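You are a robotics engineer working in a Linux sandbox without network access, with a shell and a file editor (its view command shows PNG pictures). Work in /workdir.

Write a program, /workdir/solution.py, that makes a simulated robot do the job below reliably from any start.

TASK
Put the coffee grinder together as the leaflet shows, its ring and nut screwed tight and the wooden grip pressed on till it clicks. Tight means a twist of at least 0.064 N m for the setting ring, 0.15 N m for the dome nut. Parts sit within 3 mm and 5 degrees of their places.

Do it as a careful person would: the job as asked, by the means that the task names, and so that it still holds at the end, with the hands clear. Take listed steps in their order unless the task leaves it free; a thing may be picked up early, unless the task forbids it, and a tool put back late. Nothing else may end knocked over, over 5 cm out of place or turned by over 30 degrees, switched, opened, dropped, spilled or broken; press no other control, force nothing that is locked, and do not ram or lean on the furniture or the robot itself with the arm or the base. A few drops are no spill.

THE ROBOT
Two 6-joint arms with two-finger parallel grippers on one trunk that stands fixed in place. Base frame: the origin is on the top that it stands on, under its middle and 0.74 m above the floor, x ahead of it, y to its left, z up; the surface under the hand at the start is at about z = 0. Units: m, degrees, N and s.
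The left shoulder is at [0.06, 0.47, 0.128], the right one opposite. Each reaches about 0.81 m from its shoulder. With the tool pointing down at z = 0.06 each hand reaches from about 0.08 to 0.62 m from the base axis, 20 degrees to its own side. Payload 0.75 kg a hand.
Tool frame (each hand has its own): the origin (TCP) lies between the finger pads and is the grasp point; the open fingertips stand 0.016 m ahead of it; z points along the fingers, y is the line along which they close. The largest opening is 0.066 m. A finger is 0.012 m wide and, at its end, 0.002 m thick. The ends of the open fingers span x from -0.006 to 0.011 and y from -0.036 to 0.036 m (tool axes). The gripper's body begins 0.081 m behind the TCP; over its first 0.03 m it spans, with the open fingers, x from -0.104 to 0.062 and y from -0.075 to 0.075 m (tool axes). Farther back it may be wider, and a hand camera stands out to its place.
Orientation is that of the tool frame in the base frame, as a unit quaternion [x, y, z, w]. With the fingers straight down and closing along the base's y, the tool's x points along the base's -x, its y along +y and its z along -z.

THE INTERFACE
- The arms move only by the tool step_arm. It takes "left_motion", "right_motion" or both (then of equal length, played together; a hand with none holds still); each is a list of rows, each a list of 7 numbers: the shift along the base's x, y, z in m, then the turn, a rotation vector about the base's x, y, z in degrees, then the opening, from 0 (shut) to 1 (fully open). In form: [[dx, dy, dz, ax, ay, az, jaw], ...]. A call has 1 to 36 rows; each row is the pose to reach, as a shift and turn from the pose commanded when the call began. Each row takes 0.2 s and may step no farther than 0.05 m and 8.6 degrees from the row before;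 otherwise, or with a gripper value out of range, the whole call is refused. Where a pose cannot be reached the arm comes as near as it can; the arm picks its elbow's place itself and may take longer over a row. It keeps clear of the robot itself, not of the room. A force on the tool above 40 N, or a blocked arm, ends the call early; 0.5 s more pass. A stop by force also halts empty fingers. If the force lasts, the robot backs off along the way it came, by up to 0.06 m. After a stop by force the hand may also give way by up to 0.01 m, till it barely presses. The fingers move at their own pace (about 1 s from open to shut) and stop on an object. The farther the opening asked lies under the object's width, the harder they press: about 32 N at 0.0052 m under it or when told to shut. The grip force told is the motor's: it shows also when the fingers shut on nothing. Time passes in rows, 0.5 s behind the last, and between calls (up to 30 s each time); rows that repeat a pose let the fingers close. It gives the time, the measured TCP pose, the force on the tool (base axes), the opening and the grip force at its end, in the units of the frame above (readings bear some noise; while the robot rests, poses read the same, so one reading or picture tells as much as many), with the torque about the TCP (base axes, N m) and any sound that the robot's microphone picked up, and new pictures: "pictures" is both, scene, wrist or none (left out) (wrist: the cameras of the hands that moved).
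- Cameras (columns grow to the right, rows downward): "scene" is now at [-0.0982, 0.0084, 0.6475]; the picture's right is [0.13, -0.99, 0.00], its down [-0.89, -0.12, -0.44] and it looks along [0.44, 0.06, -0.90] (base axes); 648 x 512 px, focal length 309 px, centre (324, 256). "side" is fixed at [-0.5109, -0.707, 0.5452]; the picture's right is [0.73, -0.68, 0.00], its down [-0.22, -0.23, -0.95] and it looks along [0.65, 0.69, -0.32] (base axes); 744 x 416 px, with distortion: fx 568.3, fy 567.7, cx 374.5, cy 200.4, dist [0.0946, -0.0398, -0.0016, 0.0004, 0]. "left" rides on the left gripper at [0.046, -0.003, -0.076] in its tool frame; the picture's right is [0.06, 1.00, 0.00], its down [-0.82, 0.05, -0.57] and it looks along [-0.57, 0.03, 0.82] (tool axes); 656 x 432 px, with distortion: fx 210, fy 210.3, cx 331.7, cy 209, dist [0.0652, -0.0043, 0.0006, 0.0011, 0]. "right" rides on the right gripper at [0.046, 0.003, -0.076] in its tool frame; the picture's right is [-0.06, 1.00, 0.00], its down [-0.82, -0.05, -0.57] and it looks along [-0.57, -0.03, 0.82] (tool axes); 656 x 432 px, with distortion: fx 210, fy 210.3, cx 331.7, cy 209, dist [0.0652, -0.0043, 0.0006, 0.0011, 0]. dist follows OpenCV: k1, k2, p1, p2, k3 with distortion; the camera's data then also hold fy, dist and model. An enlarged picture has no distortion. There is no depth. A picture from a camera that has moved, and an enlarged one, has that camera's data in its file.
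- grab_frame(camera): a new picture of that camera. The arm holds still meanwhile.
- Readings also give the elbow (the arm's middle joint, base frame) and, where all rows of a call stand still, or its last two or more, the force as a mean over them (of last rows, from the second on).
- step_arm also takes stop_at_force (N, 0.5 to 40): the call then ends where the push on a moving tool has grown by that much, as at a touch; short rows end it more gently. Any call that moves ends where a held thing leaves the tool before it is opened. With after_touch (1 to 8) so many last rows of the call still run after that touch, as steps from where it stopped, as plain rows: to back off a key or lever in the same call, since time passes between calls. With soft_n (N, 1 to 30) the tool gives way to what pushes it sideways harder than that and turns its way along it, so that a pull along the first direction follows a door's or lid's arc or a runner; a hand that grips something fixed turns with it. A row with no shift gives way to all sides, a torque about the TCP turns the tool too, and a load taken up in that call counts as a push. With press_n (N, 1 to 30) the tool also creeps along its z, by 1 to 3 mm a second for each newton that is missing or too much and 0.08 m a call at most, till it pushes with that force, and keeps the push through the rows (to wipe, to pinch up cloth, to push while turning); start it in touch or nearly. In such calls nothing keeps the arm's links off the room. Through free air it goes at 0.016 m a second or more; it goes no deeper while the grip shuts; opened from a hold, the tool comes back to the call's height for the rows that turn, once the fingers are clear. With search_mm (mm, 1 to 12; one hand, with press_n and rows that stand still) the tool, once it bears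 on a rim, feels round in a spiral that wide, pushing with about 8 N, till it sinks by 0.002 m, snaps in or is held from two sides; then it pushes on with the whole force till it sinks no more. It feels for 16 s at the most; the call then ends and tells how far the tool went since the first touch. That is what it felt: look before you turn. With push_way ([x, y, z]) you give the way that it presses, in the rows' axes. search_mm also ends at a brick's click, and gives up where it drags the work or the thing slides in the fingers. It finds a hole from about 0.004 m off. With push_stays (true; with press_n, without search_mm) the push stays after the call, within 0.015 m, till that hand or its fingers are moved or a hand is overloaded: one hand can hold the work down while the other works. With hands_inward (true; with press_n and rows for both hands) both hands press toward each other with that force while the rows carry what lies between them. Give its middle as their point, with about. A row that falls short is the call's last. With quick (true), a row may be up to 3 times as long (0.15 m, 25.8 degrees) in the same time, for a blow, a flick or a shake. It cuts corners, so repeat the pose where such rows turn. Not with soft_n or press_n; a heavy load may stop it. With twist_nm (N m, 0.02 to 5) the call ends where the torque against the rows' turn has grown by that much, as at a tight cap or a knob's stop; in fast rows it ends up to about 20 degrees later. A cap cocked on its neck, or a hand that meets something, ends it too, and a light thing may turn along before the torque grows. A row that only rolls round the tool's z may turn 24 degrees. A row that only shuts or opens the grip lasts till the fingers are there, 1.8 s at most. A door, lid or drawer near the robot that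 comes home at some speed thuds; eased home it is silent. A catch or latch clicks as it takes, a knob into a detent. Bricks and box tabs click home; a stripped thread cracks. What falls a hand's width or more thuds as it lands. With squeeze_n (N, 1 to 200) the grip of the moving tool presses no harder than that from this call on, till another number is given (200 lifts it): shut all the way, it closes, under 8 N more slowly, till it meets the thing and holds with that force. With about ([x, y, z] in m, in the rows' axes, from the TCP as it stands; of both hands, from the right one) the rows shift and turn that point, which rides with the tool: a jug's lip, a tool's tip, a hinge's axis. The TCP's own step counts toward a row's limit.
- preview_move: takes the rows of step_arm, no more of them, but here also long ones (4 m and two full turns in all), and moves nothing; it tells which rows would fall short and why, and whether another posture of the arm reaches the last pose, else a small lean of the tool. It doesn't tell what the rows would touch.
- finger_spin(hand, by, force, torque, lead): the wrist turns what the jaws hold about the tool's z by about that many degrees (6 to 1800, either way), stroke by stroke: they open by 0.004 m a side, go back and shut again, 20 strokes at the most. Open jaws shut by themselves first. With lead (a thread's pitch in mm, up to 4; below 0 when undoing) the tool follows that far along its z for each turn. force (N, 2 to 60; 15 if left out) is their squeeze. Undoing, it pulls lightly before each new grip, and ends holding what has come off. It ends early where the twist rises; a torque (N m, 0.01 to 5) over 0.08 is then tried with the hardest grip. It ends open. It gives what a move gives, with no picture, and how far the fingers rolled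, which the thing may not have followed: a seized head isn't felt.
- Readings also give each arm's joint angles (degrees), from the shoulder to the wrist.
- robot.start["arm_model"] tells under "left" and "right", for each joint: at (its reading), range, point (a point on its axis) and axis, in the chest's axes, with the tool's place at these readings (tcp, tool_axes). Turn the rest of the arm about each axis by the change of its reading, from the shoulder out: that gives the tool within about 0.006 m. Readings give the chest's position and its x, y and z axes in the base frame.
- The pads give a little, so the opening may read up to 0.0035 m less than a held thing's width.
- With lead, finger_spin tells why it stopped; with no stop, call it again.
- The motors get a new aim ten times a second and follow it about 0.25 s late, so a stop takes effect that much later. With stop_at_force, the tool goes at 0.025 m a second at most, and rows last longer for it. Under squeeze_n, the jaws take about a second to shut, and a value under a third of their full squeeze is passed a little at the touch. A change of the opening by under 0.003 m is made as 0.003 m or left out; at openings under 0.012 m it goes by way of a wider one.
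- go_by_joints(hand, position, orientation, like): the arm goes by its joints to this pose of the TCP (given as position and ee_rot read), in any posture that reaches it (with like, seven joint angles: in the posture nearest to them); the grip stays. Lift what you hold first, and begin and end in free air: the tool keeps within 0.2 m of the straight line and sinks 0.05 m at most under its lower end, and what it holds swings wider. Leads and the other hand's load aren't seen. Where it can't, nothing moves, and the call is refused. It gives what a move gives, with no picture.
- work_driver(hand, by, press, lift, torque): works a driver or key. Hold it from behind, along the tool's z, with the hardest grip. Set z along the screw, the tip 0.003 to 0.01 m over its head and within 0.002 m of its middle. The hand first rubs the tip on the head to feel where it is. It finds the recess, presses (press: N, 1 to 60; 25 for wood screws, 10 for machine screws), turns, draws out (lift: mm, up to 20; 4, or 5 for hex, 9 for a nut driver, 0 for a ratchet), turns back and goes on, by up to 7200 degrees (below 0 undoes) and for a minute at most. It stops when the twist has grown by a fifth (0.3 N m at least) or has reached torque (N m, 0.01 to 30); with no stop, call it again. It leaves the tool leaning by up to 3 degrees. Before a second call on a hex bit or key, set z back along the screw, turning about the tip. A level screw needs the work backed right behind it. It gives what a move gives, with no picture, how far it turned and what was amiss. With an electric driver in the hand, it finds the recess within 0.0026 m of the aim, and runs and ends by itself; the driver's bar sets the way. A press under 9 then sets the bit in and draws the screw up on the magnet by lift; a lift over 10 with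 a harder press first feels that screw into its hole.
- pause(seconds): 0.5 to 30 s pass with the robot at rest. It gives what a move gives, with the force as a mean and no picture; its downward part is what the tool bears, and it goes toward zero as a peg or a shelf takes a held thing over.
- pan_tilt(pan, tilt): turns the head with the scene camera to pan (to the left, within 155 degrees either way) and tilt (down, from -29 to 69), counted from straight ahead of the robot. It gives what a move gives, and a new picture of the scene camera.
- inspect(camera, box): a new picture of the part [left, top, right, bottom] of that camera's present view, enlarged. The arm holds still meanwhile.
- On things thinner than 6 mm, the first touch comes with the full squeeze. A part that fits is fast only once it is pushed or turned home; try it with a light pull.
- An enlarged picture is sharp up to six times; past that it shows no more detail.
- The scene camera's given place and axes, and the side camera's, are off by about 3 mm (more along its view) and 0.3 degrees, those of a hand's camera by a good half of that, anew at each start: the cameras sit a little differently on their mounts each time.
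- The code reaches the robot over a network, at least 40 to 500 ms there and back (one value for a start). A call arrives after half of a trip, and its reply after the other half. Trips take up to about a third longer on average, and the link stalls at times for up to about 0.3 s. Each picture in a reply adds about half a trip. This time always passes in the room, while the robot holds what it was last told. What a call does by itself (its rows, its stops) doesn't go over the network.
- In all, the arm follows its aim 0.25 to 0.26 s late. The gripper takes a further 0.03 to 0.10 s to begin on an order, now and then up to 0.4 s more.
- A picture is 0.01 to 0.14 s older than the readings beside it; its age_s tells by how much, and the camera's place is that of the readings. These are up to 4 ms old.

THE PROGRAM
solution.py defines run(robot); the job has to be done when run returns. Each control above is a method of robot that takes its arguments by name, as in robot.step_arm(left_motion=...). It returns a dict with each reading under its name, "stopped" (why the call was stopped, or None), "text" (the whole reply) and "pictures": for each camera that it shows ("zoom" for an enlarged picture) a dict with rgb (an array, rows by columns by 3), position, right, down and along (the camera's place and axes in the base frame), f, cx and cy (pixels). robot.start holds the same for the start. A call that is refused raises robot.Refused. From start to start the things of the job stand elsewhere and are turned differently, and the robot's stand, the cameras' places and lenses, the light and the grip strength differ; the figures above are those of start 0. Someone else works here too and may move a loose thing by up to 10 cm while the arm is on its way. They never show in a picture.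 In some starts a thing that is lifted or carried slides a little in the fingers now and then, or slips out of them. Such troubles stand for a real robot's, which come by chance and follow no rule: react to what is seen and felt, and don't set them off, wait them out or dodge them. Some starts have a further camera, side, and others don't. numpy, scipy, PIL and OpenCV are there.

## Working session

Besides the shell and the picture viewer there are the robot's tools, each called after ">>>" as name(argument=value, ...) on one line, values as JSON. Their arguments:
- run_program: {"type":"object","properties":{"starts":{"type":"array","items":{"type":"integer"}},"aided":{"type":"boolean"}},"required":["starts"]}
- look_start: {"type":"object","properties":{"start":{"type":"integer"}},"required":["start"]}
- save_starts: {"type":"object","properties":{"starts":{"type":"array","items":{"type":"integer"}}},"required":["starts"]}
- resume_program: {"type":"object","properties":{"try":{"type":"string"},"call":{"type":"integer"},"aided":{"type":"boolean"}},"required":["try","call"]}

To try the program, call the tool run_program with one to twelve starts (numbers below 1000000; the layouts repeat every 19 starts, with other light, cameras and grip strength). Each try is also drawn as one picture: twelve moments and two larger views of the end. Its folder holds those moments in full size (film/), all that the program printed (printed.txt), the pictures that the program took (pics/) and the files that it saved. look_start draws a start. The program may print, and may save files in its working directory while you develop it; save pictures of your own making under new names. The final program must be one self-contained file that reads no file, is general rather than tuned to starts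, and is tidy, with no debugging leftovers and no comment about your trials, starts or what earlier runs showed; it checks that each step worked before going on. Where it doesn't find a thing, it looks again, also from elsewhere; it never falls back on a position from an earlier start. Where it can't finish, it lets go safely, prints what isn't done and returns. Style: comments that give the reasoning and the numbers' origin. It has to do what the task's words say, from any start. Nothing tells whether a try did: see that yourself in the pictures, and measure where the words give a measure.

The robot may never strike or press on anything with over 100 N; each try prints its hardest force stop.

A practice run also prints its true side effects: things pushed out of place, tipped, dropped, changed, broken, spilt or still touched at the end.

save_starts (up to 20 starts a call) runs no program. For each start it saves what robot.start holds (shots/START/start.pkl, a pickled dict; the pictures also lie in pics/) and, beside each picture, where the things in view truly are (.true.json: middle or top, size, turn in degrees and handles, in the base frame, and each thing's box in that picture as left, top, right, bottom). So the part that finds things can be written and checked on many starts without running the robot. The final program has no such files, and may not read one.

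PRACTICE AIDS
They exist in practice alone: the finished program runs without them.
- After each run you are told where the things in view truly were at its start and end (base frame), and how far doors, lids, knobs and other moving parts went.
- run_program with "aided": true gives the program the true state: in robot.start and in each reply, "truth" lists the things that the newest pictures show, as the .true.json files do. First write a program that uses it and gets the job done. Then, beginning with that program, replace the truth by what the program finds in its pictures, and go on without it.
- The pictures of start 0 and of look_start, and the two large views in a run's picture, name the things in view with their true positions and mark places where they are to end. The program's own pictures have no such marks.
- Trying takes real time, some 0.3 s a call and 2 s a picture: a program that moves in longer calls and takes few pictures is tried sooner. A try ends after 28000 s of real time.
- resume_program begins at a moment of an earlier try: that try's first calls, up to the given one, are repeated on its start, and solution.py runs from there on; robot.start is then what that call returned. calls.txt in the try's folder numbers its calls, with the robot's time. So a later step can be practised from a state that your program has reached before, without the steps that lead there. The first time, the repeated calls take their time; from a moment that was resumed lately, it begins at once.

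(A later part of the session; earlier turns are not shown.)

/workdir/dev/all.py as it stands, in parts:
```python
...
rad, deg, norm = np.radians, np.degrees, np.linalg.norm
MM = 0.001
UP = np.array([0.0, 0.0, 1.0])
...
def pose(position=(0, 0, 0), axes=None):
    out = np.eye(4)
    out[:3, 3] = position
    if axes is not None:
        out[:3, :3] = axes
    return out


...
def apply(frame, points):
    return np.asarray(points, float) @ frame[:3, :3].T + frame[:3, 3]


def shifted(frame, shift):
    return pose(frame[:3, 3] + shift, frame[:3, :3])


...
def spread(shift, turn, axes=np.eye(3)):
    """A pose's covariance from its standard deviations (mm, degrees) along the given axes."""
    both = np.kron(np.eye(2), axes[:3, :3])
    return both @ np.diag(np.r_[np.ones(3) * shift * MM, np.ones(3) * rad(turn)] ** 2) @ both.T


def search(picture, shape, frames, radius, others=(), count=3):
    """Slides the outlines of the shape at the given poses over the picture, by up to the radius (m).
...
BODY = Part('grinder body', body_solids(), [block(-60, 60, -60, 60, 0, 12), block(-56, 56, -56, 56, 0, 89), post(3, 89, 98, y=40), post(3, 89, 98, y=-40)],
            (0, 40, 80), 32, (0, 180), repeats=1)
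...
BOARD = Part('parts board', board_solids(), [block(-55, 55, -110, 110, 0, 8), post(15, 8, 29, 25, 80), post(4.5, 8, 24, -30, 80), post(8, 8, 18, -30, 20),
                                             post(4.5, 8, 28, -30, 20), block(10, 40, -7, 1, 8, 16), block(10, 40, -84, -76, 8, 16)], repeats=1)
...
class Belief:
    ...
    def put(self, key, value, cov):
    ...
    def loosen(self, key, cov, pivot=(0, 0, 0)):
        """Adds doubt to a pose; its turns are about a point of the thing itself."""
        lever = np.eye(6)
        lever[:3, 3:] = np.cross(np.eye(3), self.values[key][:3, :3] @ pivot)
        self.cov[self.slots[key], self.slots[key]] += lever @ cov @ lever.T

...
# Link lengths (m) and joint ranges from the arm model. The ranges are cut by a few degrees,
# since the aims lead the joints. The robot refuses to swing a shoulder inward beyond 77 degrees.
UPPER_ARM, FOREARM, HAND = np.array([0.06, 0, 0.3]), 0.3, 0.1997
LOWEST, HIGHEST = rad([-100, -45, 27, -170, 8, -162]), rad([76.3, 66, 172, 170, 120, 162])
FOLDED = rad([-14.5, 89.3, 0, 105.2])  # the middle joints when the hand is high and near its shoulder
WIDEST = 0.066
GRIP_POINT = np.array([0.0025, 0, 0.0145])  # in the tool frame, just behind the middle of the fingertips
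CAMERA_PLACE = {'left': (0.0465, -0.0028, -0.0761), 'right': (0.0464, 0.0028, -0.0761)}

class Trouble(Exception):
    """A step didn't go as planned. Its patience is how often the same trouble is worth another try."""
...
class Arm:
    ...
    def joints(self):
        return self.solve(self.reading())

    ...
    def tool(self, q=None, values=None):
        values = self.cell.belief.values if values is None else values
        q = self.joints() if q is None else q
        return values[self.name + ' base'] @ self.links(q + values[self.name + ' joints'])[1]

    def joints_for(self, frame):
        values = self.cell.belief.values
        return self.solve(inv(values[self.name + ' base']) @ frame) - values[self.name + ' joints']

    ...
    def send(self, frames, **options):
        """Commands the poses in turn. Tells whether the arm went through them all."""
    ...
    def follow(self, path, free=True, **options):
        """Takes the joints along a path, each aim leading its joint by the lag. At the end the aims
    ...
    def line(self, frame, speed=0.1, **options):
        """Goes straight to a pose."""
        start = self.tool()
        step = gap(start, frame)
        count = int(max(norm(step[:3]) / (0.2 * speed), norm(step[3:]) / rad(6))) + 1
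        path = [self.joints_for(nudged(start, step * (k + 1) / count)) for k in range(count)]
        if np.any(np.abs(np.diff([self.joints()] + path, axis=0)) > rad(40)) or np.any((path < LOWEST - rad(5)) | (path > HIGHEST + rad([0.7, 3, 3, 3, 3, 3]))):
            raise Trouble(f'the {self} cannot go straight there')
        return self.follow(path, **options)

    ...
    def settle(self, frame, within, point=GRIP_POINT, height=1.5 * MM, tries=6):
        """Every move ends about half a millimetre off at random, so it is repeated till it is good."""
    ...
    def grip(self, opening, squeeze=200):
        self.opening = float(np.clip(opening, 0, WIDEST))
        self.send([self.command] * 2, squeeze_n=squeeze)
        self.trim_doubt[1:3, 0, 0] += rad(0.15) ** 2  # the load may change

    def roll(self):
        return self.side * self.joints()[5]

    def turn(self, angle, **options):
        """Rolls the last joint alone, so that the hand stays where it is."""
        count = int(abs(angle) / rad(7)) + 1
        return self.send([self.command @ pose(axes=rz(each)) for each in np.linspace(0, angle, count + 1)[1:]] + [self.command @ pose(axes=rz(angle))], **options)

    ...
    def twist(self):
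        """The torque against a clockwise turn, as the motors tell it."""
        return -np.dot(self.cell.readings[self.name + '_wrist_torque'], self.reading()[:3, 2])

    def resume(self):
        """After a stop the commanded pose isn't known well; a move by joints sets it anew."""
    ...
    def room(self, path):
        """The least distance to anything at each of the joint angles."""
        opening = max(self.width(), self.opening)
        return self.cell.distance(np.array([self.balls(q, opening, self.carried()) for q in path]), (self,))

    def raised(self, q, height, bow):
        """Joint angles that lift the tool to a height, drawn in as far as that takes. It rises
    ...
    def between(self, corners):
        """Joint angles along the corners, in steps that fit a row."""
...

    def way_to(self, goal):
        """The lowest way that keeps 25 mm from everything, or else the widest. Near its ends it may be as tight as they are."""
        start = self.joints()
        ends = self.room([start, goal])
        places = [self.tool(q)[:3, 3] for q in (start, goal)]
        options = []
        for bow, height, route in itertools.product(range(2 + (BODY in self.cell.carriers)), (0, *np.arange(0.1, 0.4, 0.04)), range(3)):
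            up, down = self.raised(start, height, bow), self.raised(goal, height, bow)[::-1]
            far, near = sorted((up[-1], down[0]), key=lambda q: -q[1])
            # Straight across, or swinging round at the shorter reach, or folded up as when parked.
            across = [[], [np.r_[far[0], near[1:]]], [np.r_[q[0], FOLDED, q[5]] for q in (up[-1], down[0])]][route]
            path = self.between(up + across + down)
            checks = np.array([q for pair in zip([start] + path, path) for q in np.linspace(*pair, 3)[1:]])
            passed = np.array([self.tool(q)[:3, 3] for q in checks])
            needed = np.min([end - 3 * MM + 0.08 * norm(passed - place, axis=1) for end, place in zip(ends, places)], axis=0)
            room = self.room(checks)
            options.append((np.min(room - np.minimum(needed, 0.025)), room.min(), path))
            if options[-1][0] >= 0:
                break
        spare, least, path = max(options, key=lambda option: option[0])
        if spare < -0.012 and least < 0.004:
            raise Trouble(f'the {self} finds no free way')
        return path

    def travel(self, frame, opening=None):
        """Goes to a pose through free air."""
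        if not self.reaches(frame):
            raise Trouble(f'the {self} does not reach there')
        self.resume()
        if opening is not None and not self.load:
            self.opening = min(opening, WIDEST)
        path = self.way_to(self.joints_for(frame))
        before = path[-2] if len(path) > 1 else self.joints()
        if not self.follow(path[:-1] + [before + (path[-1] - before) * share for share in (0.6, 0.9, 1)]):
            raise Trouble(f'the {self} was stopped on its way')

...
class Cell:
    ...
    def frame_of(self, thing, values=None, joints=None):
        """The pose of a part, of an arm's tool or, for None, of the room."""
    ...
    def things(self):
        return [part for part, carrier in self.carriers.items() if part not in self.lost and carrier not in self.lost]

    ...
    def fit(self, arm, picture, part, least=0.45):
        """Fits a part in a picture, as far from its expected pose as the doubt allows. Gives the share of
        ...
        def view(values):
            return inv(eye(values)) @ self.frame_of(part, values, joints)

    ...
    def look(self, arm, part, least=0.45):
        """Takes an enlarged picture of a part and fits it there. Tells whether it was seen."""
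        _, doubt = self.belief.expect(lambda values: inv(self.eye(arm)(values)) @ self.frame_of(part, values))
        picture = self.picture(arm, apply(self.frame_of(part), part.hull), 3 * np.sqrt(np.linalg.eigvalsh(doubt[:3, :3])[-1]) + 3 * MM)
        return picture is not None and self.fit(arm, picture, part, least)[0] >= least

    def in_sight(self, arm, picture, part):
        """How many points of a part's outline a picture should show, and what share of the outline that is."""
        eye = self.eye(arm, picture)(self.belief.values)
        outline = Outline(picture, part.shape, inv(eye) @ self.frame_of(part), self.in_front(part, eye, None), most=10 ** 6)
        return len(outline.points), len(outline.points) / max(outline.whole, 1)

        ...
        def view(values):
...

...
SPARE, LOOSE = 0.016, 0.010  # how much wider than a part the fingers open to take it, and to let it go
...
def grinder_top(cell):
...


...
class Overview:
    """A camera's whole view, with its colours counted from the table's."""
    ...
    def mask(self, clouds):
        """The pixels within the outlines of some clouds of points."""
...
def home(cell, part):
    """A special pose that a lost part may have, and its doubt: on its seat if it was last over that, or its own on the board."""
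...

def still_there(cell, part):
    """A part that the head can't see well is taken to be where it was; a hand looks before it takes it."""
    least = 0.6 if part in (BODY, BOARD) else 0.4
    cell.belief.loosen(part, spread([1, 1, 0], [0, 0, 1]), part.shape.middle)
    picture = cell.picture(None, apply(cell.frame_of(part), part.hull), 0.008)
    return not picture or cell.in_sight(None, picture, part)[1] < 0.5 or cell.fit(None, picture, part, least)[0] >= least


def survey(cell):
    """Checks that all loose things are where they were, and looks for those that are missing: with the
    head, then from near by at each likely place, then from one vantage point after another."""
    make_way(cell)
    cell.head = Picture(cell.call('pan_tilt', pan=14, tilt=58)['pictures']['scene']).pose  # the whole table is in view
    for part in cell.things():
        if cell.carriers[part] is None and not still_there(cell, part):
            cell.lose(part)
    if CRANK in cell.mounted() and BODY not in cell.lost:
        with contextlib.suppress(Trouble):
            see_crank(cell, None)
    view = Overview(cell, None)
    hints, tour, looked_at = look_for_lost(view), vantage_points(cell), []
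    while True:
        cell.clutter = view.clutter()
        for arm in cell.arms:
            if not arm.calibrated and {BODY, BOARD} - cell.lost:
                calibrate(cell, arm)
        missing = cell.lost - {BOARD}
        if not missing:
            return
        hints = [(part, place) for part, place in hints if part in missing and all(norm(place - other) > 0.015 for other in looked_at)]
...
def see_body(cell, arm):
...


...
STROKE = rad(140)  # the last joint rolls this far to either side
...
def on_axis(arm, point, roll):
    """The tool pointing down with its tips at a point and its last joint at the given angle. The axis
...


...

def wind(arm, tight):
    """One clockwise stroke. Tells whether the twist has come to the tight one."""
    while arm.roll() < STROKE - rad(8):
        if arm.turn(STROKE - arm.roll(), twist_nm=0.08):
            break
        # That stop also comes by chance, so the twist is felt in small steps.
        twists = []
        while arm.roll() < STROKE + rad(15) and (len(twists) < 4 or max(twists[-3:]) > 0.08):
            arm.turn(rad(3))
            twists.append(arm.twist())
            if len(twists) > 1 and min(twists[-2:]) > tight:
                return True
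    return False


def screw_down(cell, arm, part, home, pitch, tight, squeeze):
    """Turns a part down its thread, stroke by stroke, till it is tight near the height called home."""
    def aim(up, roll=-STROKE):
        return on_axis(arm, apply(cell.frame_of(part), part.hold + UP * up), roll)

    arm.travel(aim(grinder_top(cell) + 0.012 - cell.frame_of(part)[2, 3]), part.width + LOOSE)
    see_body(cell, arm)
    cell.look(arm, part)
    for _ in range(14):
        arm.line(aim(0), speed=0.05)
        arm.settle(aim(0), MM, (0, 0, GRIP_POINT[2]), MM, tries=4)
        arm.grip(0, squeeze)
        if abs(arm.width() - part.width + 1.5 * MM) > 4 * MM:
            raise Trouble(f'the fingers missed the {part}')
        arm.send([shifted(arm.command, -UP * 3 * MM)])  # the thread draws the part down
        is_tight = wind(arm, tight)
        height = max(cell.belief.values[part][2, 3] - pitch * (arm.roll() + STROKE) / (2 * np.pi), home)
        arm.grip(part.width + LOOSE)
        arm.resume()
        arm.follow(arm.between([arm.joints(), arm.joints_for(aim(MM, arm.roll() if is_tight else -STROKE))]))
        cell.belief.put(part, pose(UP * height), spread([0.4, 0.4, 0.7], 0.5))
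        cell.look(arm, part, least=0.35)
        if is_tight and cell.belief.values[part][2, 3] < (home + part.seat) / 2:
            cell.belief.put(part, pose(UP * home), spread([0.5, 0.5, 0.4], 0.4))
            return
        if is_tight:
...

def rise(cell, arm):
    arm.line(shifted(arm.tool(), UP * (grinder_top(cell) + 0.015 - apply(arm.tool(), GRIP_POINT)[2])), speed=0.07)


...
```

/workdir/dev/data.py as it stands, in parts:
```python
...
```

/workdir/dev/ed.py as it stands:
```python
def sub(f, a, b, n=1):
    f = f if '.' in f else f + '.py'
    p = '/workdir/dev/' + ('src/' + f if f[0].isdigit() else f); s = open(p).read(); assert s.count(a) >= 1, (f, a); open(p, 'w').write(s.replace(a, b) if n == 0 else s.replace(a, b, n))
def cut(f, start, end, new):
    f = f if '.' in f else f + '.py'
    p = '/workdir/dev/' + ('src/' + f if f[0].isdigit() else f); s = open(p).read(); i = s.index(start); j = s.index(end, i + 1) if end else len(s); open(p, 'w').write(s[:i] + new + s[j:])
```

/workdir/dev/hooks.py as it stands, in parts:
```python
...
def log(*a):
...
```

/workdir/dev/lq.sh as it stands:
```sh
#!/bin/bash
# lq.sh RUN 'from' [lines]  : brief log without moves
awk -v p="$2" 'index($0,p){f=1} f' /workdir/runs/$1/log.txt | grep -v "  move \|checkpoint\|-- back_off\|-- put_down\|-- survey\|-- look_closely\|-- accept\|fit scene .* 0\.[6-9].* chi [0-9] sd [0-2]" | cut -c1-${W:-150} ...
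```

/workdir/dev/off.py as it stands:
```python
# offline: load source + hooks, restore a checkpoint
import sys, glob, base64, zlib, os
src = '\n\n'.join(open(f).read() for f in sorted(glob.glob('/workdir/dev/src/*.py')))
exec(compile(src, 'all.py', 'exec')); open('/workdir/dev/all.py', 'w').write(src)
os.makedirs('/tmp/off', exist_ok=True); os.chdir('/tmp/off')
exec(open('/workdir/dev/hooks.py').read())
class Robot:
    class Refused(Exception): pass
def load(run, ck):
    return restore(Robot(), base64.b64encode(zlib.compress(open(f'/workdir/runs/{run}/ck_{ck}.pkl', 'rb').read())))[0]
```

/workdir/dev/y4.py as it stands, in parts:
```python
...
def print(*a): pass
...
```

```bash
cd /workdir/dev; cp -r src src_old_6; cat > e1.py <<'EOF'
from ed import *
sub('50_arm', """# since the aims lead the joints. The robot refuses to swing a shoulder inward beyond 77 degrees.""",
"""# since the aims lead the joints. The robot's guard lets a shoulder swing from -65 to 77 degrees only.""")
sub('50_arm', "rad([-100, -45,", "rad([-64, -45,")
sub('50_arm', """        if np.any(np.abs(np.diff([self.joints()] + path, axis=0)) > rad(40)) or np.any((path < LOWEST - rad(5)) | (path > HIGHEST + rad([0.7, 3, 3, 3, 3, 3]))):
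""", """        beyond = np.maximum(LOWEST - path, path - HIGHEST) > rad([0.7, 3, 4, 3, 4, 3])
        if beyond.any() or np.abs(np.diff([self.joints()] + path, axis=0)).max() > rad(40):
""")
cut('50_arm', "    def way_to(self, goal):", "    def travel(", '''    def detour(self, start, goal, spare):
        """Grows a tree of free moves from either end, toward postures picked by chance, till the two meet."""
        trees = [[start]], [[goal]]
        for _ in range(300):
            aim = np.clip(start + CHANCE.random() * (goal - start) + CHANCE.normal(0, rad(25), 6), LOWEST, HIGHEST)
            arrived = []
            for tree in trees:
                branch = min(tree, key=lambda corners: norm((corners[-1] - aim) * (3, 3, 2, 1, 1, 0.5)))
                path = self.between([branch[-1], aim])
                free = int(np.cumprod(spare(branch[-1], path) > -3 * MM).sum())
                tree += [branch + [path[free - 1]]] * bool(free)
                arrived += [tree[-1]] * (free == len(path))
            if len(arrived) == 2:
                return self.between(arrived[0] + arrived[1][-2::-1])
        raise Trouble(f'the {self} finds no free way')

    def way_to(self, goal):
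        """The lowest way that keeps 25 mm from everything, or else the widest. Near its ends it may be as tight as they are."""
        def spare(first, path):
            checks = [q for pair in zip([first] + path, path) for q in np.linspace(*pair, 3)[1:]]
            passed = np.array([self.tool(q)[:3, 3] for q in checks])
            needed = np.min([room - 3 * MM + 0.08 * norm(passed - place, axis=1) for room, place in ends], axis=0)
            return (self.room(checks) - np.minimum(needed, 0.025)).reshape(-1, 2).min(axis=1)

        start, options = self.joints(), []
        ends = [(self.room([q])[0], self.tool(q)[:3, 3]) for q in (start, goal)]
        for bow, height, route in itertools.product(range(2 + (BODY in self.cell.carriers)), (0, *np.arange(0.1, 0.4, 0.04)), range(3)):
            up, down = self.raised(start, height, bow), self.raised(goal, height, bow)[::-1]
            far, near = sorted((up[-1], down[0]), key=lambda q: -q[1])
            # Straight across, or swinging round at the shorter reach, or folded up as when parked.
            across = [[], [np.r_[far[0], near[1:]]], [np.r_[q[0], FOLDED, q[5]] for q in (up[-1], down[0])]][route]
            path = self.between(up + across + down)
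            options.append((spare(start, path).min(), path))
            if options[-1][0] >= 0:
                break
        least, path = max(options, key=lambda option: option[0])
        return path if least > -0.012 or self.room(path).min() > 0.005 else self.detour(start, goal, spare)

''')
sub('50_arm', "WIDEST = 0.066\n", "WIDEST = 0.066\nCHANCE = np.random.default_rng(0)\n")

# hidden behind the robot
cut('75_find', "def still_there(", "def survey(", '''def still_there(view, part):
    """A part that the head can't see well is taken to be where it was; a hand looks before it takes it."""
    cell, least = view.cell, 0.6 if part in (BODY, BOARD) else 0.4
    cell.belief.loosen(part, spread([1, 1, 0], [0, 0, 1]), part.shape.middle)
    hull = apply(cell.frame_of(part), part.hull)
    outline = view.mask([hull])
    picture = np.sum(outline & ~view.robot) > outline.sum() / 2 and cell.picture(None, hull, 0.008)
    return not picture or cell.in_sight(None, picture, part)[1] < 0.5 or cell.fit(None, picture, part, least)[0] >= least


''')
sub('75_find', """    for part in cell.things():
        if cell.carriers[part] is None and not still_there(cell, part):""", """    view = Overview(cell, None)
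    for part in cell.things():
        if cell.carriers[part] is None and not still_there(view, part):""")
sub('75_find', """    view = Overview(cell, None)
    hints, tour""", """    hints, tour""")

# screwing
cut('80_steps', "def wind(arm, tight):", "def rise(", '''def wind(arm, tight):
    """One clockwise stroke. Tells whether the twist has come to the tight one."""
    width = arm.width()
    while arm.roll() < STROKE - rad(8):
        if arm.turn(STROKE - arm.roll(), twist_nm=0.08):
            break
        # That stop also comes by chance, so the twist is felt in small steps. Its readings scatter by 0.04 N m.
        twists = []
        while arm.roll() < STROKE + rad(15) and (len(twists) < 4 or max(twists[-3:]) > 0.08):
            arm.turn(rad(3))
            twists.append(arm.twist())
            if np.sum(np.array(twists[-3:]) > tight) > 1:
                return True
            if arm.width() < width - 3 * MM:
                raise Trouble('the fingers have slipped off')
    return False


def screw_down(cell, arm, part, home, pitch, tight, squeeze):
    """Turns a part down its thread, stroke by stroke, till it is tight near the height called home.
    Its height is counted from the turns, which is finer than one picture tells it."""
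    def aim(up, roll=-STROKE):
        return on_axis(arm, apply(cell.frame_of(part), part.hold + UP * up), roll)

    height = min(cell.belief.values[part][2, 3], part.seat)
    arm.travel(aim(grinder_top(cell) + 0.012 - cell.frame_of(part)[2, 3]), part.width + LOOSE)
    see_body(cell, arm)
    cell.look(arm, part)
    for _ in range(14):
        arm.line(aim(0), speed=0.05)
        arm.settle(aim(0), MM, (0, 0, GRIP_POINT[2]), MM, tries=4)
        arm.grip(0, squeeze)
        if abs(arm.width() - part.width + 1.5 * MM) > 4 * MM:
            raise Trouble(f'the fingers missed the {part}')
        arm.send([shifted(arm.command, -UP * 3 * MM)])  # the thread draws the part down
        is_tight = wind(arm, tight)
        height = max(height - pitch * (arm.roll() + STROKE) / (2 * np.pi), home)
        arm.grip(part.width + LOOSE)
        arm.resume()
        arm.follow(arm.between([arm.joints(), arm.joints_for(aim(MM, arm.roll() if is_tight else -STROKE))]))
        cell.belief.put(part, pose(UP * height), spread([0.5, 0.5, 0.3], 0.5))
        cell.look(arm, part, least=0.35)
        if is_tight and height < (home + part.seat) / 2:
            cell.belief.put(part, pose(UP * home), spread([0.5, 0.5, 0.4], 0.4))
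            return
        if is_tight:
            arm.follow(arm.between([arm.joints(), arm.joints_for(aim(MM))]))
    raise Trouble(f'the {part} does not come tight')


''')
EOF
python3 e1.py; time python3 d7.py
cd /workdir; python3 - <<'EOF'
import glob,re
# turns until tight
for f in sorted(glob.glob('runs/03[1]_start*/log.txt'))+sorted(glob.glob('runs/02[5-8]_start*/log.txt')):
    t=open(f).read()
    out=[]
    for name in ('setting ring tight','dome nut tight'):
        m=re.search('===== '+name+'(.*?)(=====|$)',t,re.S)
        if not m: continue
        s=re.findall(r'   (not tight|tight) (-?\d+)',m.group(1))
        out.append(f"{sum(int(b)+140 for a,b in s)/360:.2f}"+('*'*(sum(a=='tight' for a,b in s)-1)))
    if out: print(f.split('/')[1],*out, end=' | ')
EOF
```

```text
30 180 [  26.91   50.76   44.76   18.21  110.16 -156.2 ] [16.67  2.61] True
ok
-30 0 [ 26.73  52.22  42.44  18.2  111.03  23.82] [16.67  0.03] True
ok
45 0 [ 44.21  13.29 118.   -63.57  28.81  95.74] [16.67 42.16] True
ok
0 0 [31.99 27.79 80.85  5.37 69.8  27.03] [16.67  1.74] True
ok
0 180 [  32.28   26.97   82.23    5.37   69.24 -152.67] [16.67  1.41] True
ok
031_start105 3.02 6.39 | 031_start87 3.05 6.40 | 031_start88 3.01 6.25 | 031_start90 3.02 6.37 | 031_start91 3.04 6.46 | 031_start93 3.04 6.41 | 031_start94 3.01 6.32 | 031_start95 3.06 6.35 | 031_start96 3.03 7.06 | 031_start98 3.04 | 031_start99 3.05 6.35 | 028_start35 3.02 6.17 | 028_start58 3.06 6.32* | 028_start6 3.04 6.34 | 028_start60 3.02 6.30 | 028_start61 3.03 6.39 | 028_start62 3.01 6.32 | 028_start64 3.07 6.21 | 028_start66 3.02 6.41 | 028_start67 3.02 6.42 | 
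real	0m45.723s
user	0m43.220s
sys	0m2.251s
```

```bash
cd /workdir; for d in runs/0{1,2}[0-9]_start* runs/03*_start*; do if [ -f $d/log.txt ] && ! grep -q "DROP" $d/log.txt; then n=$(grep -c "^\[.*===== " $d/log.txt); s=$(grep -h "TROUBLE the .* has slipped\|TROUBLE .* has turned" $d/log.txt | sed 's/.*TROUBLE the //' | tr '\n' ';'); [ $n -gt 2 ] && echo -n "$(basename $d):$n $s | "; fi; done; echo; cat dev/y4.py
```

```text
011_start6:3  | 016_start35:4  | 016_start4:5  | 020_start35:3  | 024_start0:4  | 024_start14:14  | 024_start16:4  | 024_start4:5  | 028_start35:17  | 028_start57:7 copper hopper has slipped out of the fingers; | 028_start58:15 crank has slipped out of the fingers;wooden grip has turned in the fingers; | 028_start6:17  | 028_start60:17  | 028_start61:17  | 028_start62:17  | 028_start64:17  | 028_start66:17  | 028_start67:17  | 031_start105:17  | 031_start87:17  | 031_start88:17  | 031_start89:4  | 031_start90:17  | 031_start91:17  | 031_start93:17  | 031_start94:17  | 031_start95:17  | 031_start96:17  | 031_start98:12  | 031_start99:17  | 
def main(robot):
    cell = dev_main(robot, last='prepare')
    rng = np.random.default_rng(int(abs(robot.start['left_position'][0]) * 1e5 + abs(robot.start['right_position'][1]) * 1e7))
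    parts = [BURR, SPRING, HOPPER, RING, WASHER, SPACER, CRANK, NUT, GRIP, DRAWER]
    for k in rng.permutation(len(parts))[:5]:
        part, done, t0 = parts[k], [], cell.readings['t']
        def step(cell):
            if done: return
            goals = {yaw: [pose((0.28, 0.05, up), rz(yaw)) for up in (0.14, 0.17)] for yaw in (part.yaws if part.repeats != 1 else YAWS)}
            arm, yaw = fetch(cell, part, goals)
            DEV['drop'] = int(rng.integers(1, 14)); done.append(1)
            arm.travel(goals[yaw][1] @ inv(cell.belief.values[part]))
            raise Trouble('no drop')
        log('===== drop', part); n0 = len(DEV['log'])
        try: attempt(cell, step); res = 'ok'
        except Trouble as t:
            res = 'FAIL ' + str(t)
            with contextlib.suppress(Trouble): back_off(cell); put_down(cell)
            if part in cell.lost or not is_upright(cell.frame_of(part)):
                cell.lost.discard(part); cell.carriers.pop(part, None)
        DEV.pop('drop', None); L = DEV['log'][n0:]
        with open('sum.txt', 'a') as f: f.write(f"{part}: {res} true {true_tilt(part)} found {[l.split('tilt')[-1].strip() for l in L if '   accept' in l]} looks {sum('-- look_closely' in l for l in L)} turns {sum('-- turn_up' in l for l in L)} troubles {sum('TROUBLE' in l for l in L)} {cell.readings['t'] - t0:.0f}s\n")
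        checkpoint(cell, 'd' + part.name.split()[-1])
def print(*a): pass
run = guarded(main)
```

```bash
cd /workdir; for d in runs/029_start*; do echo "== $d"; cut -c1-210 $d/sum.txt | grep -v " ok\b" ; done
```

```text
== runs/029_start68
star washer: FAIL the star washer cannot be found true 52@[296, 36, 87] found [] looks 159 turns 0 troubles 9 2706s
spring: FAIL neither hand can stand the spring up true 90@[285, -263, 8] found ['90', '90', '90', '90', '90', '90', '90'] looks 101 turns 7 troubles 9 1471s
crank: FAIL neither hand can stand the crank up true 93@[156, -3, 11] found ['90'] looks 1 turns 9 troubles 9 121s
== runs/029_start69
== runs/029_start70
grounds drawer: FAIL the left hand met something over the grounds drawer true 0@[107, 320, 20] found ['0', '0', '0', '0', '0', '0', '0', '0', '0'] looks 17 turns 0 troubles 18 570s
ring burr: FAIL neither hand can stand the ring burr up true 0@[178, 714, 12] found ['0', '0', '0', '0', '0', '0', '90', '90'] looks 29 turns 3 troubles 20 655s
== runs/029_start71
== runs/029_start72
spring: FAIL neither hand can stand the spring up true 90@[164, 59, 8] found ['90', '90', '90'] looks 14 turns 9 troubles 9 583s
copper hopper: FAIL neither hand can stand the copper hopper up true 153@[381, 507, 36] found ['0', '67'] looks 6 turns 9 troubles 9 280s
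== runs/029_start74
star washer: FAIL the star washer cannot be found true 0@[295, 39, 26] found [] looks 177 turns 0 troubles 10 3049s
== runs/029_start75
spacer: FAIL neither hand can stand the spacer up true 0@[333, 29, 96] found ['90', '90'] looks 55 turns 7 troubles 9 1253s
spring: FAIL neither hand can stand the spring up true 90@[272, -167, 16] found ['90'] looks 1 turns 9 troubles 9 313s
== runs/029_start76
setting ring: FAIL neither hand can stand the setting ring up true 90@[357, 332, 15] found ['90'] looks 9 turns 9 troubles 9 404s
copper hopper: FAIL the copper hopper cannot be found true 0@[320, 670, -710] found ['0', '67', '67', '67', '67'] looks 122 turns 4 troubles 11 3361s
== runs/029_start77
grounds drawer: FAIL the grounds drawer cannot be found true 9@[205, 47, 25] found [] looks 180 turns 0 troubles 10 3633s
crank: FAIL neither hand can stand the crank up true 115@[249, -305, 8] found ['116'] looks 1 turns 9 troubles 9 104s
== runs/029_start78
spring: FAIL the spring cannot be found true 90@[254, -38, 8] found ['0', '90', '90'] looks 137 turns 2 troubles 9 2159s
== runs/029_start79
dome nut: FAIL the dome nut is not where it was true 0@[158, -87, 10] found ['125', '125', '125', '125', '125', '125', '125', '125'] looks 8 turns 8 troubles 9 703s
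spring: FAIL neither hand can stand the spring up true 90@[305, 5, 8] found ['90', '90'] looks 115 turns 3 troubles 9 2375s
star washer: FAIL the star washer cannot be found true 0@[205, -142, 2] found [] looks 100 turns 0 troubles 9 2641s
== runs/029_start80
dome nut: FAIL neither hand can stand the dome nut up true 0@[285, 33, 10] found ['125'] looks 150 turns 2 troubles 10 3859s
```

```bash
cd /workdir; cat dev/sh.py; for s in 72 75 78; do echo "#### $s"; W=170 bash dev/lq.sh 029_start$s '===== drop spring' 45; done
```

```text
import sys,glob
from PIL import Image
from data import sheet
# sh.py run pattern...  -> pics/a.png
run=sorted(glob.glob('/workdir/runs/'+sys.argv[1]+'*'))[0]; F=[]
for p in sys.argv[2:]: F+=sorted(glob.glob(run+'/'+p+'*.jpg'),key=lambda f:f.split('/')[-1][1:])
cols=3 if len(F)<=6 else 4; size=(600,410) if cols==3 else (460,310)
sheet([Image.open(f) for f in F],'/workdir/pics/a.png',min(cols,len(F)),size,[f.split('/')[-1] for f in F])
#### 72
[59|75] ===== drop spring
[59|75] -- close_on left hand spring
[59|75]    grasp lean -15 facing -30
[64|92]   fit left spring 0.70 chi 1 sd 1.7 d [ 0.1  0.4 -0.9] [-0.1 -0.3  0.4] f0064_7_l_spring.jpg
[66|94]   fit left spring 0.71 chi 0 sd 0.3 d [-0.1  0.1 -0.3] [-0.  -0.3  0.8] f0066_8_l_spring.jpg
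[69|99] spring: believed [152.5  72.8   0.1] yaw -1.2 lean 0.1 | true(69) [157.  73.   0.] yaw 178.0 tilt 0 top 0.024
[71|101]   fit left spring 0.73 chi 0 sd 1.3 d [ 0.2  0.4 -0.7] [-0.3  0.5 -0.5] f0071_9_l_spring.jpg
[71|101] DROP spring at row 7 [240.  46. 143.]
[90|116]   fit scene spring 0.66 chi 12 sd 4.2 d [-9.1 -5.6  6.8] [ 1.8 -5.5 -6.2] f0090_2_s_spring.jpg
[90|116]   fit scene spring 0.64 chi 12 sd 4.2 d [-11.6  -3.2   4.6] [ 0.9 -5.9 -7.1] f0090_3_s_spring.jpg
[90|116]   fit scene spring 0.67 chi 1 sd 3.1 d [-0.3  0.2  0.2] [-1.4 -0.2 -3.6] f0090_4_s_spring.jpg
[90|116]   fit scene spring 0.67 chi 1 sd 3.1 d [ 0.2 -0.8 -0.2] [-1.4  0.3 -2.1] f0090_5_s_spring.jpg
[93|116]   fit scene spring 0.66 chi 12 sd 4.2 d [-9.1 -5.3  7.1] [ 1.4 -5.6 -6.6] f0093_6_s_spring.jpg
[93|116]   fit scene spring 0.69 chi 11 sd 4.2 d [-11.7  -3.4   4.2] [ 0.9 -5.7 -6.6] f0093_7_s_spring.jpg
[93|116]   fit scene spring 0.68 chi 10 sd 4.2 d [-10.5  -4.1   4.3] [ 1.1 -5.7 -6.8] f0093_8_s_spring.jpg
[98|116]   fit scene spring 0.66 chi 10 sd 2.9 d [ 8.2  3.4 -1.9] [-1.  -0.5 -4.6] f0098_1_s_spring.jpg
[98|116]   fit scene spring 0.66 chi 10 sd 2.9 d [ 9.1  1.3 -1.9] [-1.3 -0.5 -6.1] f0098_2_s_spring.jpg
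[99|116]    place [159. -52.  14.] {spring}
[102|138]   fit right spring 0.68 chi 3 sd 4.6 d [ 2.6 -0.7  7.3] [0.3 6.6 1.9] f0102_3_r_spring.jpg
[102|138]   fit right spring 0.67 chi 7 sd 4.6 d [ 0.6 -2.  11.6] [ 0.6  3.7 -2.2] f0102_4_r_spring.jpg
[102|138]    accept spring 0.68 25 tilt 90
[103|138]   fit right spring 0.73 chi 7 sd 4.6 d [ 2.2 -1.8 12.7] [ 0.2  3.7 -1.8] f0103_5_r_spring.jpg
[103|138] spring: believed [167.2 -37.1  10.1] yaw 54.8 lean 90.3 | true(103) [170. -45.  -3.] yaw 155.0 tilt 90 top 0.019
[103|138] grinder body: believed [191.7 210.5  -0.3] yaw -1.8 lean 0.1 | true(103) [195. 210.   0.] yaw 178.0 tilt 0 top 0.098
[103|138] crank: believed [161.  -90.7  14.8] yaw 143.7 lean 8.3 | true(103) [165.9 -89.6   0. ] yaw 144.0 tilt 8 top 0.039
[103|138] spring: believed [167.2 -37.1  10.1] yaw 54.8 lean 90.3 | true(103) [170. -45.  -3.] yaw 155.0 tilt 90 top 0.019
[103|138] -- turn_up spring
[103|138] -- close_on left hand spring
[103|138]    grasp lean 30 facing -116
[108|162]   fit left spring 0.71 chi 7 sd 2.6 d [ 1.4 -4.  -2.6] [ 0.9  0.7 -0.1] f0108_6_l_spring.jpg
[110|164]   fit left spring 0.73 chi 1 sd 0.3 d [-0.1  0.1  0. ] [0.3 0.1 0.2] f0110_7_l_spring.jpg
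[113|169] spring: believed [169.5 -34.9   8.5] yaw 38.1 lean 91.2 | true(113) [170. -45.  -2.] yaw 155.0 tilt 89 top 0.019
[115|171]   fit left spring 0.73 chi 0 sd 1.3 d [-0.  -0.1 -0. ] [-1.   0.3 -1.7] f0115_8_l_spring.jpg
[115|171] -- set_down left hand
[115|171] TROUBLE the left hand does not reach there
[132|182] grinder body: believed [191.5 210.4  -0.3] yaw -1.8 lean 0.1 | true(132) [195. 210.   0.] yaw 178.0 tilt 0 top 0.098
[132|182] crank: believed [161.1 -90.9  14.8] yaw 143.7 lean 8.4 | true(132) [165.9 -89.6   0. ] yaw 144.0 tilt 8 top 0.039
[132|182] -- set_down left hand
[135|196]   fit left spring 0.81 chi 0 sd 1.0 d [0.1 0.1 0.2] [ 0.7 -0.4  0.6] f0135_1_l_spring.jpg
[136|198] -- lower left hand
[139|202]    lowered to 0.2
[143|207]   fit left spring 0.65 chi 1 sd 3.9 d [ 3.6 -0.2  1. ] [0.6 2.7 6.3] f0143_2_l_spring.jpg
[143|207] -- turn_up spring
[143|207] -- close_on left hand spring
[143|207]    grasp lean 6 facing -210
#### 75
[893|1660] ===== drop spring
[893|1660] -- close_on right hand spring
[893|1660]    grasp lean 15 facing 45
[898|1685]   fit right spring 0.73 chi 0 sd 1.5 d [0.5 0.1 0.1] [-0.1 -1.9  1.6] f0898_6_r_spring.jpg
[900|1687]   fit right spring 0.69 chi 1 sd 0.3 d [0.1 0.2 0.2] [ 0.   0.6 -0.5] f0900_7_r_spring.jpg
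[902|1691] spring: believed [398.9 -69.6   0.1] yaw -1.8 lean 0.3 | true(902) [401. -69.   0.] yaw 59.0 tilt 0 top 0.024
[904|1693]   fit right spring 0.70 chi 1 sd 1.3 d [0.2 1.1 0.7] [-3.5  0.2  0.3] f0904_8_r_spring.jpg
[904|1693] DROP spring at row 4 [ 293. -180.  256.]
[905|1699]   >> step_arm None heard: thud
[922|1711]   fit scene spring 0.68 chi 0 sd 4.3 d [ 0.8 -0.1  0.9] [ 0.5 -1.1  0.8] f0922_0_s_spring.jpg
[922|1711]   fit scene spring 0.66 chi 0 sd 4.3 d [ 0.5 -0.2  0.1] [-0.  -1.2 -0.8] f0922_1_s_spring.jpg
[922|1711]   fit scene spring 0.65 chi 0 sd 4.3 d [ 0.1 -0.5 -0.3] [ 0.3 -1.4  0.1] f0922_2_s_spring.jpg
[922|1711]   fit scene spring 0.66 chi 0 sd 4.3 d [ 0.6 -0.   1.5] [ 1.  -0.4  0.4] f0922_3_s_spring.jpg
[922|1711]   fit scene spring 0.68 chi 1 sd 4.3 d [ 0.6 -1.3 -0.4] [2.9 0.2 6.2] f0922_4_s_spring.jpg
[922|1711]   fit scene spring 0.67 chi 1 sd 4.3 d [-1.   0.9  0.5] [2.6 0.2 6.2] f0922_5_s_spring.jpg
[925|1711]   fit scene spring 0.71 chi 0 sd 4.3 d [ 0.4 -0.1  1. ] [ 0.5 -0.9  0.7] f0925_6_s_spring.jpg
[925|1711]   fit scene spring 0.67 chi 0 sd 4.3 d [ 0.2 -0.2  0.3] [-0.1 -1.3 -0.6] f0925_7_s_spring.jpg
[925|1711]   fit scene spring 0.67 chi 0 sd 4.3 d [ 0.2 -0.2  0.3] [-0.1 -1.3 -0.6] f0925_8_s_spring.jpg
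[925|1711]   fit scene spring 0.71 chi 0 sd 4.3 d [ 0.4 -0.1  1. ] [ 0.5 -0.9  0.7] f0925_9_s_spring.jpg
[925|1711]   fit scene spring 0.70 chi 2 sd 4.3 d [ 0.6 -1.1  0.6] [3.4 0.3 8.5] f0925_0_s_spring.jpg
[925|1711]   fit scene spring 0.68 chi 1 sd 4.3 d [-1.   1.   0.5] [2.7 0.3 6.3] f0925_1_s_spring.jpg
[929|1711]   fit scene spring 0.64 chi 10 sd 2.8 d [ 0.3 -1.1 -1.7] [-4.8  8.3 -1.6] f0929_2_s_spring.jpg
[930|1711]   fit scene spring 0.66 chi 13 sd 2.9 d [-2.6  8.5 -4.9] [ 0.5 -2.1  2. ] f0930_8_s_spring.jpg
[930|1711]   fit scene spring 0.64 chi 13 sd 2.9 d [-2.7  9.3 -4. ] [ 0.7 -2.2  2.2] f0930_9_s_spring.jpg
[931|1711]    place [ 270. -168.   15.] {spring}
[934|1732]    accept spring 0.61 12 tilt 90
[935|1732]   fit right spring 0.59 chi 0 sd 4.3 d [ 0.4 -0.2  1.3] [1.2 0.5 2.7] f0935_0_r_spring.jpg
[935|1732] spring: believed [ 262.2 -174.5   14.6] yaw 178.4 lean 91.6 | true(935) [ 272. -167.    5.] yaw -46.0 tilt 90 top 0.028
[935|1732] spring: believed [ 262.2 -174.5   14.6] yaw 178.4 lean 91.6 | true(935) [ 272. -167.    5.] yaw -46.0 tilt 90 top 0.028
[935|1732] -- turn_up spring
[935|1732] TROUBLE neither hand can stand the spring up
[951|1768] spring: believed [ 260.8 -176.6   15.4] yaw 159.7 lean 91.5 | true(951) [ 272. -167.    5.] yaw -46.0 tilt 90 top 0.028
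[951|1768] -- turn_up spring
[951|1768] TROUBLE neither hand can stand the spring up
[965|1796] spring: believed [ 261.1 -176.8   15.3] yaw 155.8 lean 91.3 | true(965) [ 272. -167.    5.] yaw -46.0 tilt 90 top 0.028
[965|1796] -- turn_up spring
[965|1796] TROUBLE neither hand can stand the spring up
[979|1823] spring: believed [ 261.4 -176.7   15.2] yaw 149.8 lean 91.0 | true(979) [ 272. -167.    5.] yaw -46.0 tilt 90 top 0.028
[979|1823] -- turn_up spring
[979|1823] TROUBLE neither hand can stand the spring up
[993|1853] spring: believed [ 261.4 -176.7   15.1] yaw 146.0 lean 90.8 | true(993) [ 272. -167.    5.] yaw -46.0 tilt 90 top 0.028
[993|1853] -- turn_up spring
[993|1853] TROUBLE neither hand can stand the spring up
[1007|1882] spring: believed [ 261.5 -176.8   15. ] yaw 143.8 lean 90.7 | true(1007) [ 272. -167.    5.] yaw -46.0 tilt 90 top 0.028
[1007|1882] -- turn_up spring
#### 78
[90|129] ===== drop spring
[90|129] -- close_on right hand spring
[90|129]    grasp lean 15 facing -227
[95|149]   fit right spring 0.01 chi 2 sd 1.7 d [-0.9 -1.8 -1.9] [-0.  -0.1  0.1] f0095_9_r_spring.jpg
[95|149] TROUBLE the spring is not where it was
[112|161]   fit scene spring 0.95 chi 0 sd 3.0 d [-0.1 -0.1 -0. ] [-0.   0.8  1.3] f0112_1_s_spring.jpg
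[112|161]   fit scene spring 0.95 chi 5 sd 3.0 d [ 4.4 -4.7  2.8] [-0.   0.6  1. ] f0112_2_s_spring.jpg
[115|161]   fit scene spring 0.95 chi 0 sd 3.0 d [-0.1 -0.1 -0. ] [-0.   0.8  1.3] f0115_3_s_spring.jpg
[115|161]   fit scene spring 0.95 chi 5 sd 3.0 d [ 4.4 -4.7  2.8] [-0.   0.6  1. ] f0115_4_s_spring.jpg
[121|161]    place [ 91. -64.  12.] {spring}
[124|179]   fit right spring 0.79 chi 0 sd 2.7 d [-0.1 -0.4 -0.7] [ 0.   0.6 -0.3] f0124_9_r_spring.jpg
[124|179]   fit right spring 0.79 chi 3 sd 2.8 d [-0.1  2.4  4.9] [-0.   0.2 -0.1] f0124_0_r_spring.jpg
[124|179]    accept spring 0.79 50 tilt 0
[125|179]   fit right spring 0.79 chi 3 sd 2.8 d [-0.2  2.4  4.8] [-0.   0.7 -0.3] f0125_1_r_spring.jpg
[125|179] spring: believed [ 90.5 -64.2   0.1] yaw 0.8 lean 0.0 | true(125) [ 88. -65.   0.] yaw 17.0 tilt 0 top 0.024
[125|179] grinder body: believed [289.4  40.6  -0.3] yaw 128.9 lean 0.1 | true(125) [285.  39.   0.] yaw -51.0 tilt 0 top 0.098
[125|179] -- close_on right hand spring
[125|179]    grasp lean 30 facing -194
[127|183]   fit right spring 0.88 chi 1 sd 1.4 d [-0.7  0.1 -0.4] [-0.  -0.1  0. ] f0127_2_r_spring.jpg
[129|185]   fit right spring 0.86 chi 0 sd 0.3 d [-0.1  0.  -0. ] [-0.  -0.1  0. ] f0129_3_r_spring.jpg
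[133|191] spring: believed [ 91.1 -63.5   0.1] yaw 0.6 lean 0.0 | true(133) [ 88. -64.   0.] yaw 17.0 tilt 0 top 0.024
[135|193]   fit right spring 0.85 chi 2 sd 1.2 d [-0.1 -0.1  1.8] [ 0.8  0.1 -0.6] f0135_4_r_spring.jpg
[135|193] DROP spring at row 5 [ 147. -191.  296.]
[136|199]   >> step_arm None heard: thud
[154|208]   fit scene spring 0.69 chi 1 sd 3.0 d [ 0.5  0.6 -0.1] [-0.   2.9  5. ] f0154_7_s_spring.jpg
[154|208]   fit scene spring 0.72 chi 2 sd 3.1 d [ 0.3 -2.2  1.6] [0.4 3.2 4.5] f0154_8_s_spring.jpg
[154|208]   fit scene spring 0.70 chi 1 sd 3.0 d [-0.9 -1.8  1.4] [0.5 3.2 4.8] f0154_9_s_spring.jpg
[154|208]   fit scene spring 0.71 chi 1 sd 3.0 d [ 1.  -0.9  0.8] [0.1 3.1 4.5] f0154_0_s_spring.jpg
[157|208]   fit scene spring 0.72 chi 1 sd 3.0 d [ 0.5  0.5 -0.1] [0.3 3.1 4.6] f0157_1_s_spring.jpg
[157|208]   fit scene spring 0.63 chi 0 sd 3.0 d [ 0.4  0.2 -0.1] [0.1 1.5 2.8] f0157_2_s_spring.jpg
[157|208]   fit scene spring 0.67 chi 2 sd 3.1 d [ 0.3 -2.2  1.6] [0.6 2.8 4.9] f0157_3_s_spring.jpg
[157|208]   fit scene spring 0.72 chi 1 sd 3.0 d [-0.7 -0.7  0.7] [0.3 3.1 4.7] f0157_4_s_spring.jpg
[157|208]   fit scene spring 0.72 chi 1 sd 3.0 d [ 1.3  0.2 -0. ] [0.5 3.  4.6] f0157_5_s_spring.jpg
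[163|208]    place [258. -37.   8.] {spring}
[166|225]    place [443. 135.   8.] {spring}
[169|232]    place [602. 127.   8.] {spring}
[169|232]    place [ 171. -224.   10.] {spring}
[177|252]   fit left spring 0.66 chi 0 sd 3.2 d [ 0.4 -0.5 -0.1] [ 0.5  0.  -1.2] f0177_0_l_spring.jpg
[177|252]   fit left spring 0.63 chi 14 sd 3.1 d [3.5 9.6 6.1] [-0.2  1.3 -1.4] f0177_1_l_spring.jpg
[177|252]   fit left spring 0.63 chi 14 sd 3.1 d [3.5 9.6 6.1] [-0.2  1.3 -1.4] f0177_2_l_spring.jpg
[177|252]   fit left spring 0.66 chi 0 sd 3.2 d [ 0.4 -0.5 -0.1] [ 0.5  0.  -1.2] f0177_3_l_spring.jpg
[177|252]   fit left spring 0.67 chi 0 sd 3.1 d [ 1.  -1.1 -0.7] [-0.1  1.3 -1.4] f0177_4_l_spring.jpg
[177|252]   fit left spring 0.66 chi 0 sd 3.1 d [ 0.5 -0.6 -0.3] [-0.1  1.3 -1.5] f0177_5_l_spring.jpg
[180|252]   fit left spring 0.62 chi 15 sd 3.1 d [ 3.5 10.1  6.4] [-0.2  1.3 -1.4] f0180_6_l_spring.jpg
[180|252]   fit left spring 0.63 chi 15 sd 3.2 d [3.9 9.7 5.9] [-0.2  1.2 -1.4] f0180_7_l_spring.jpg
```

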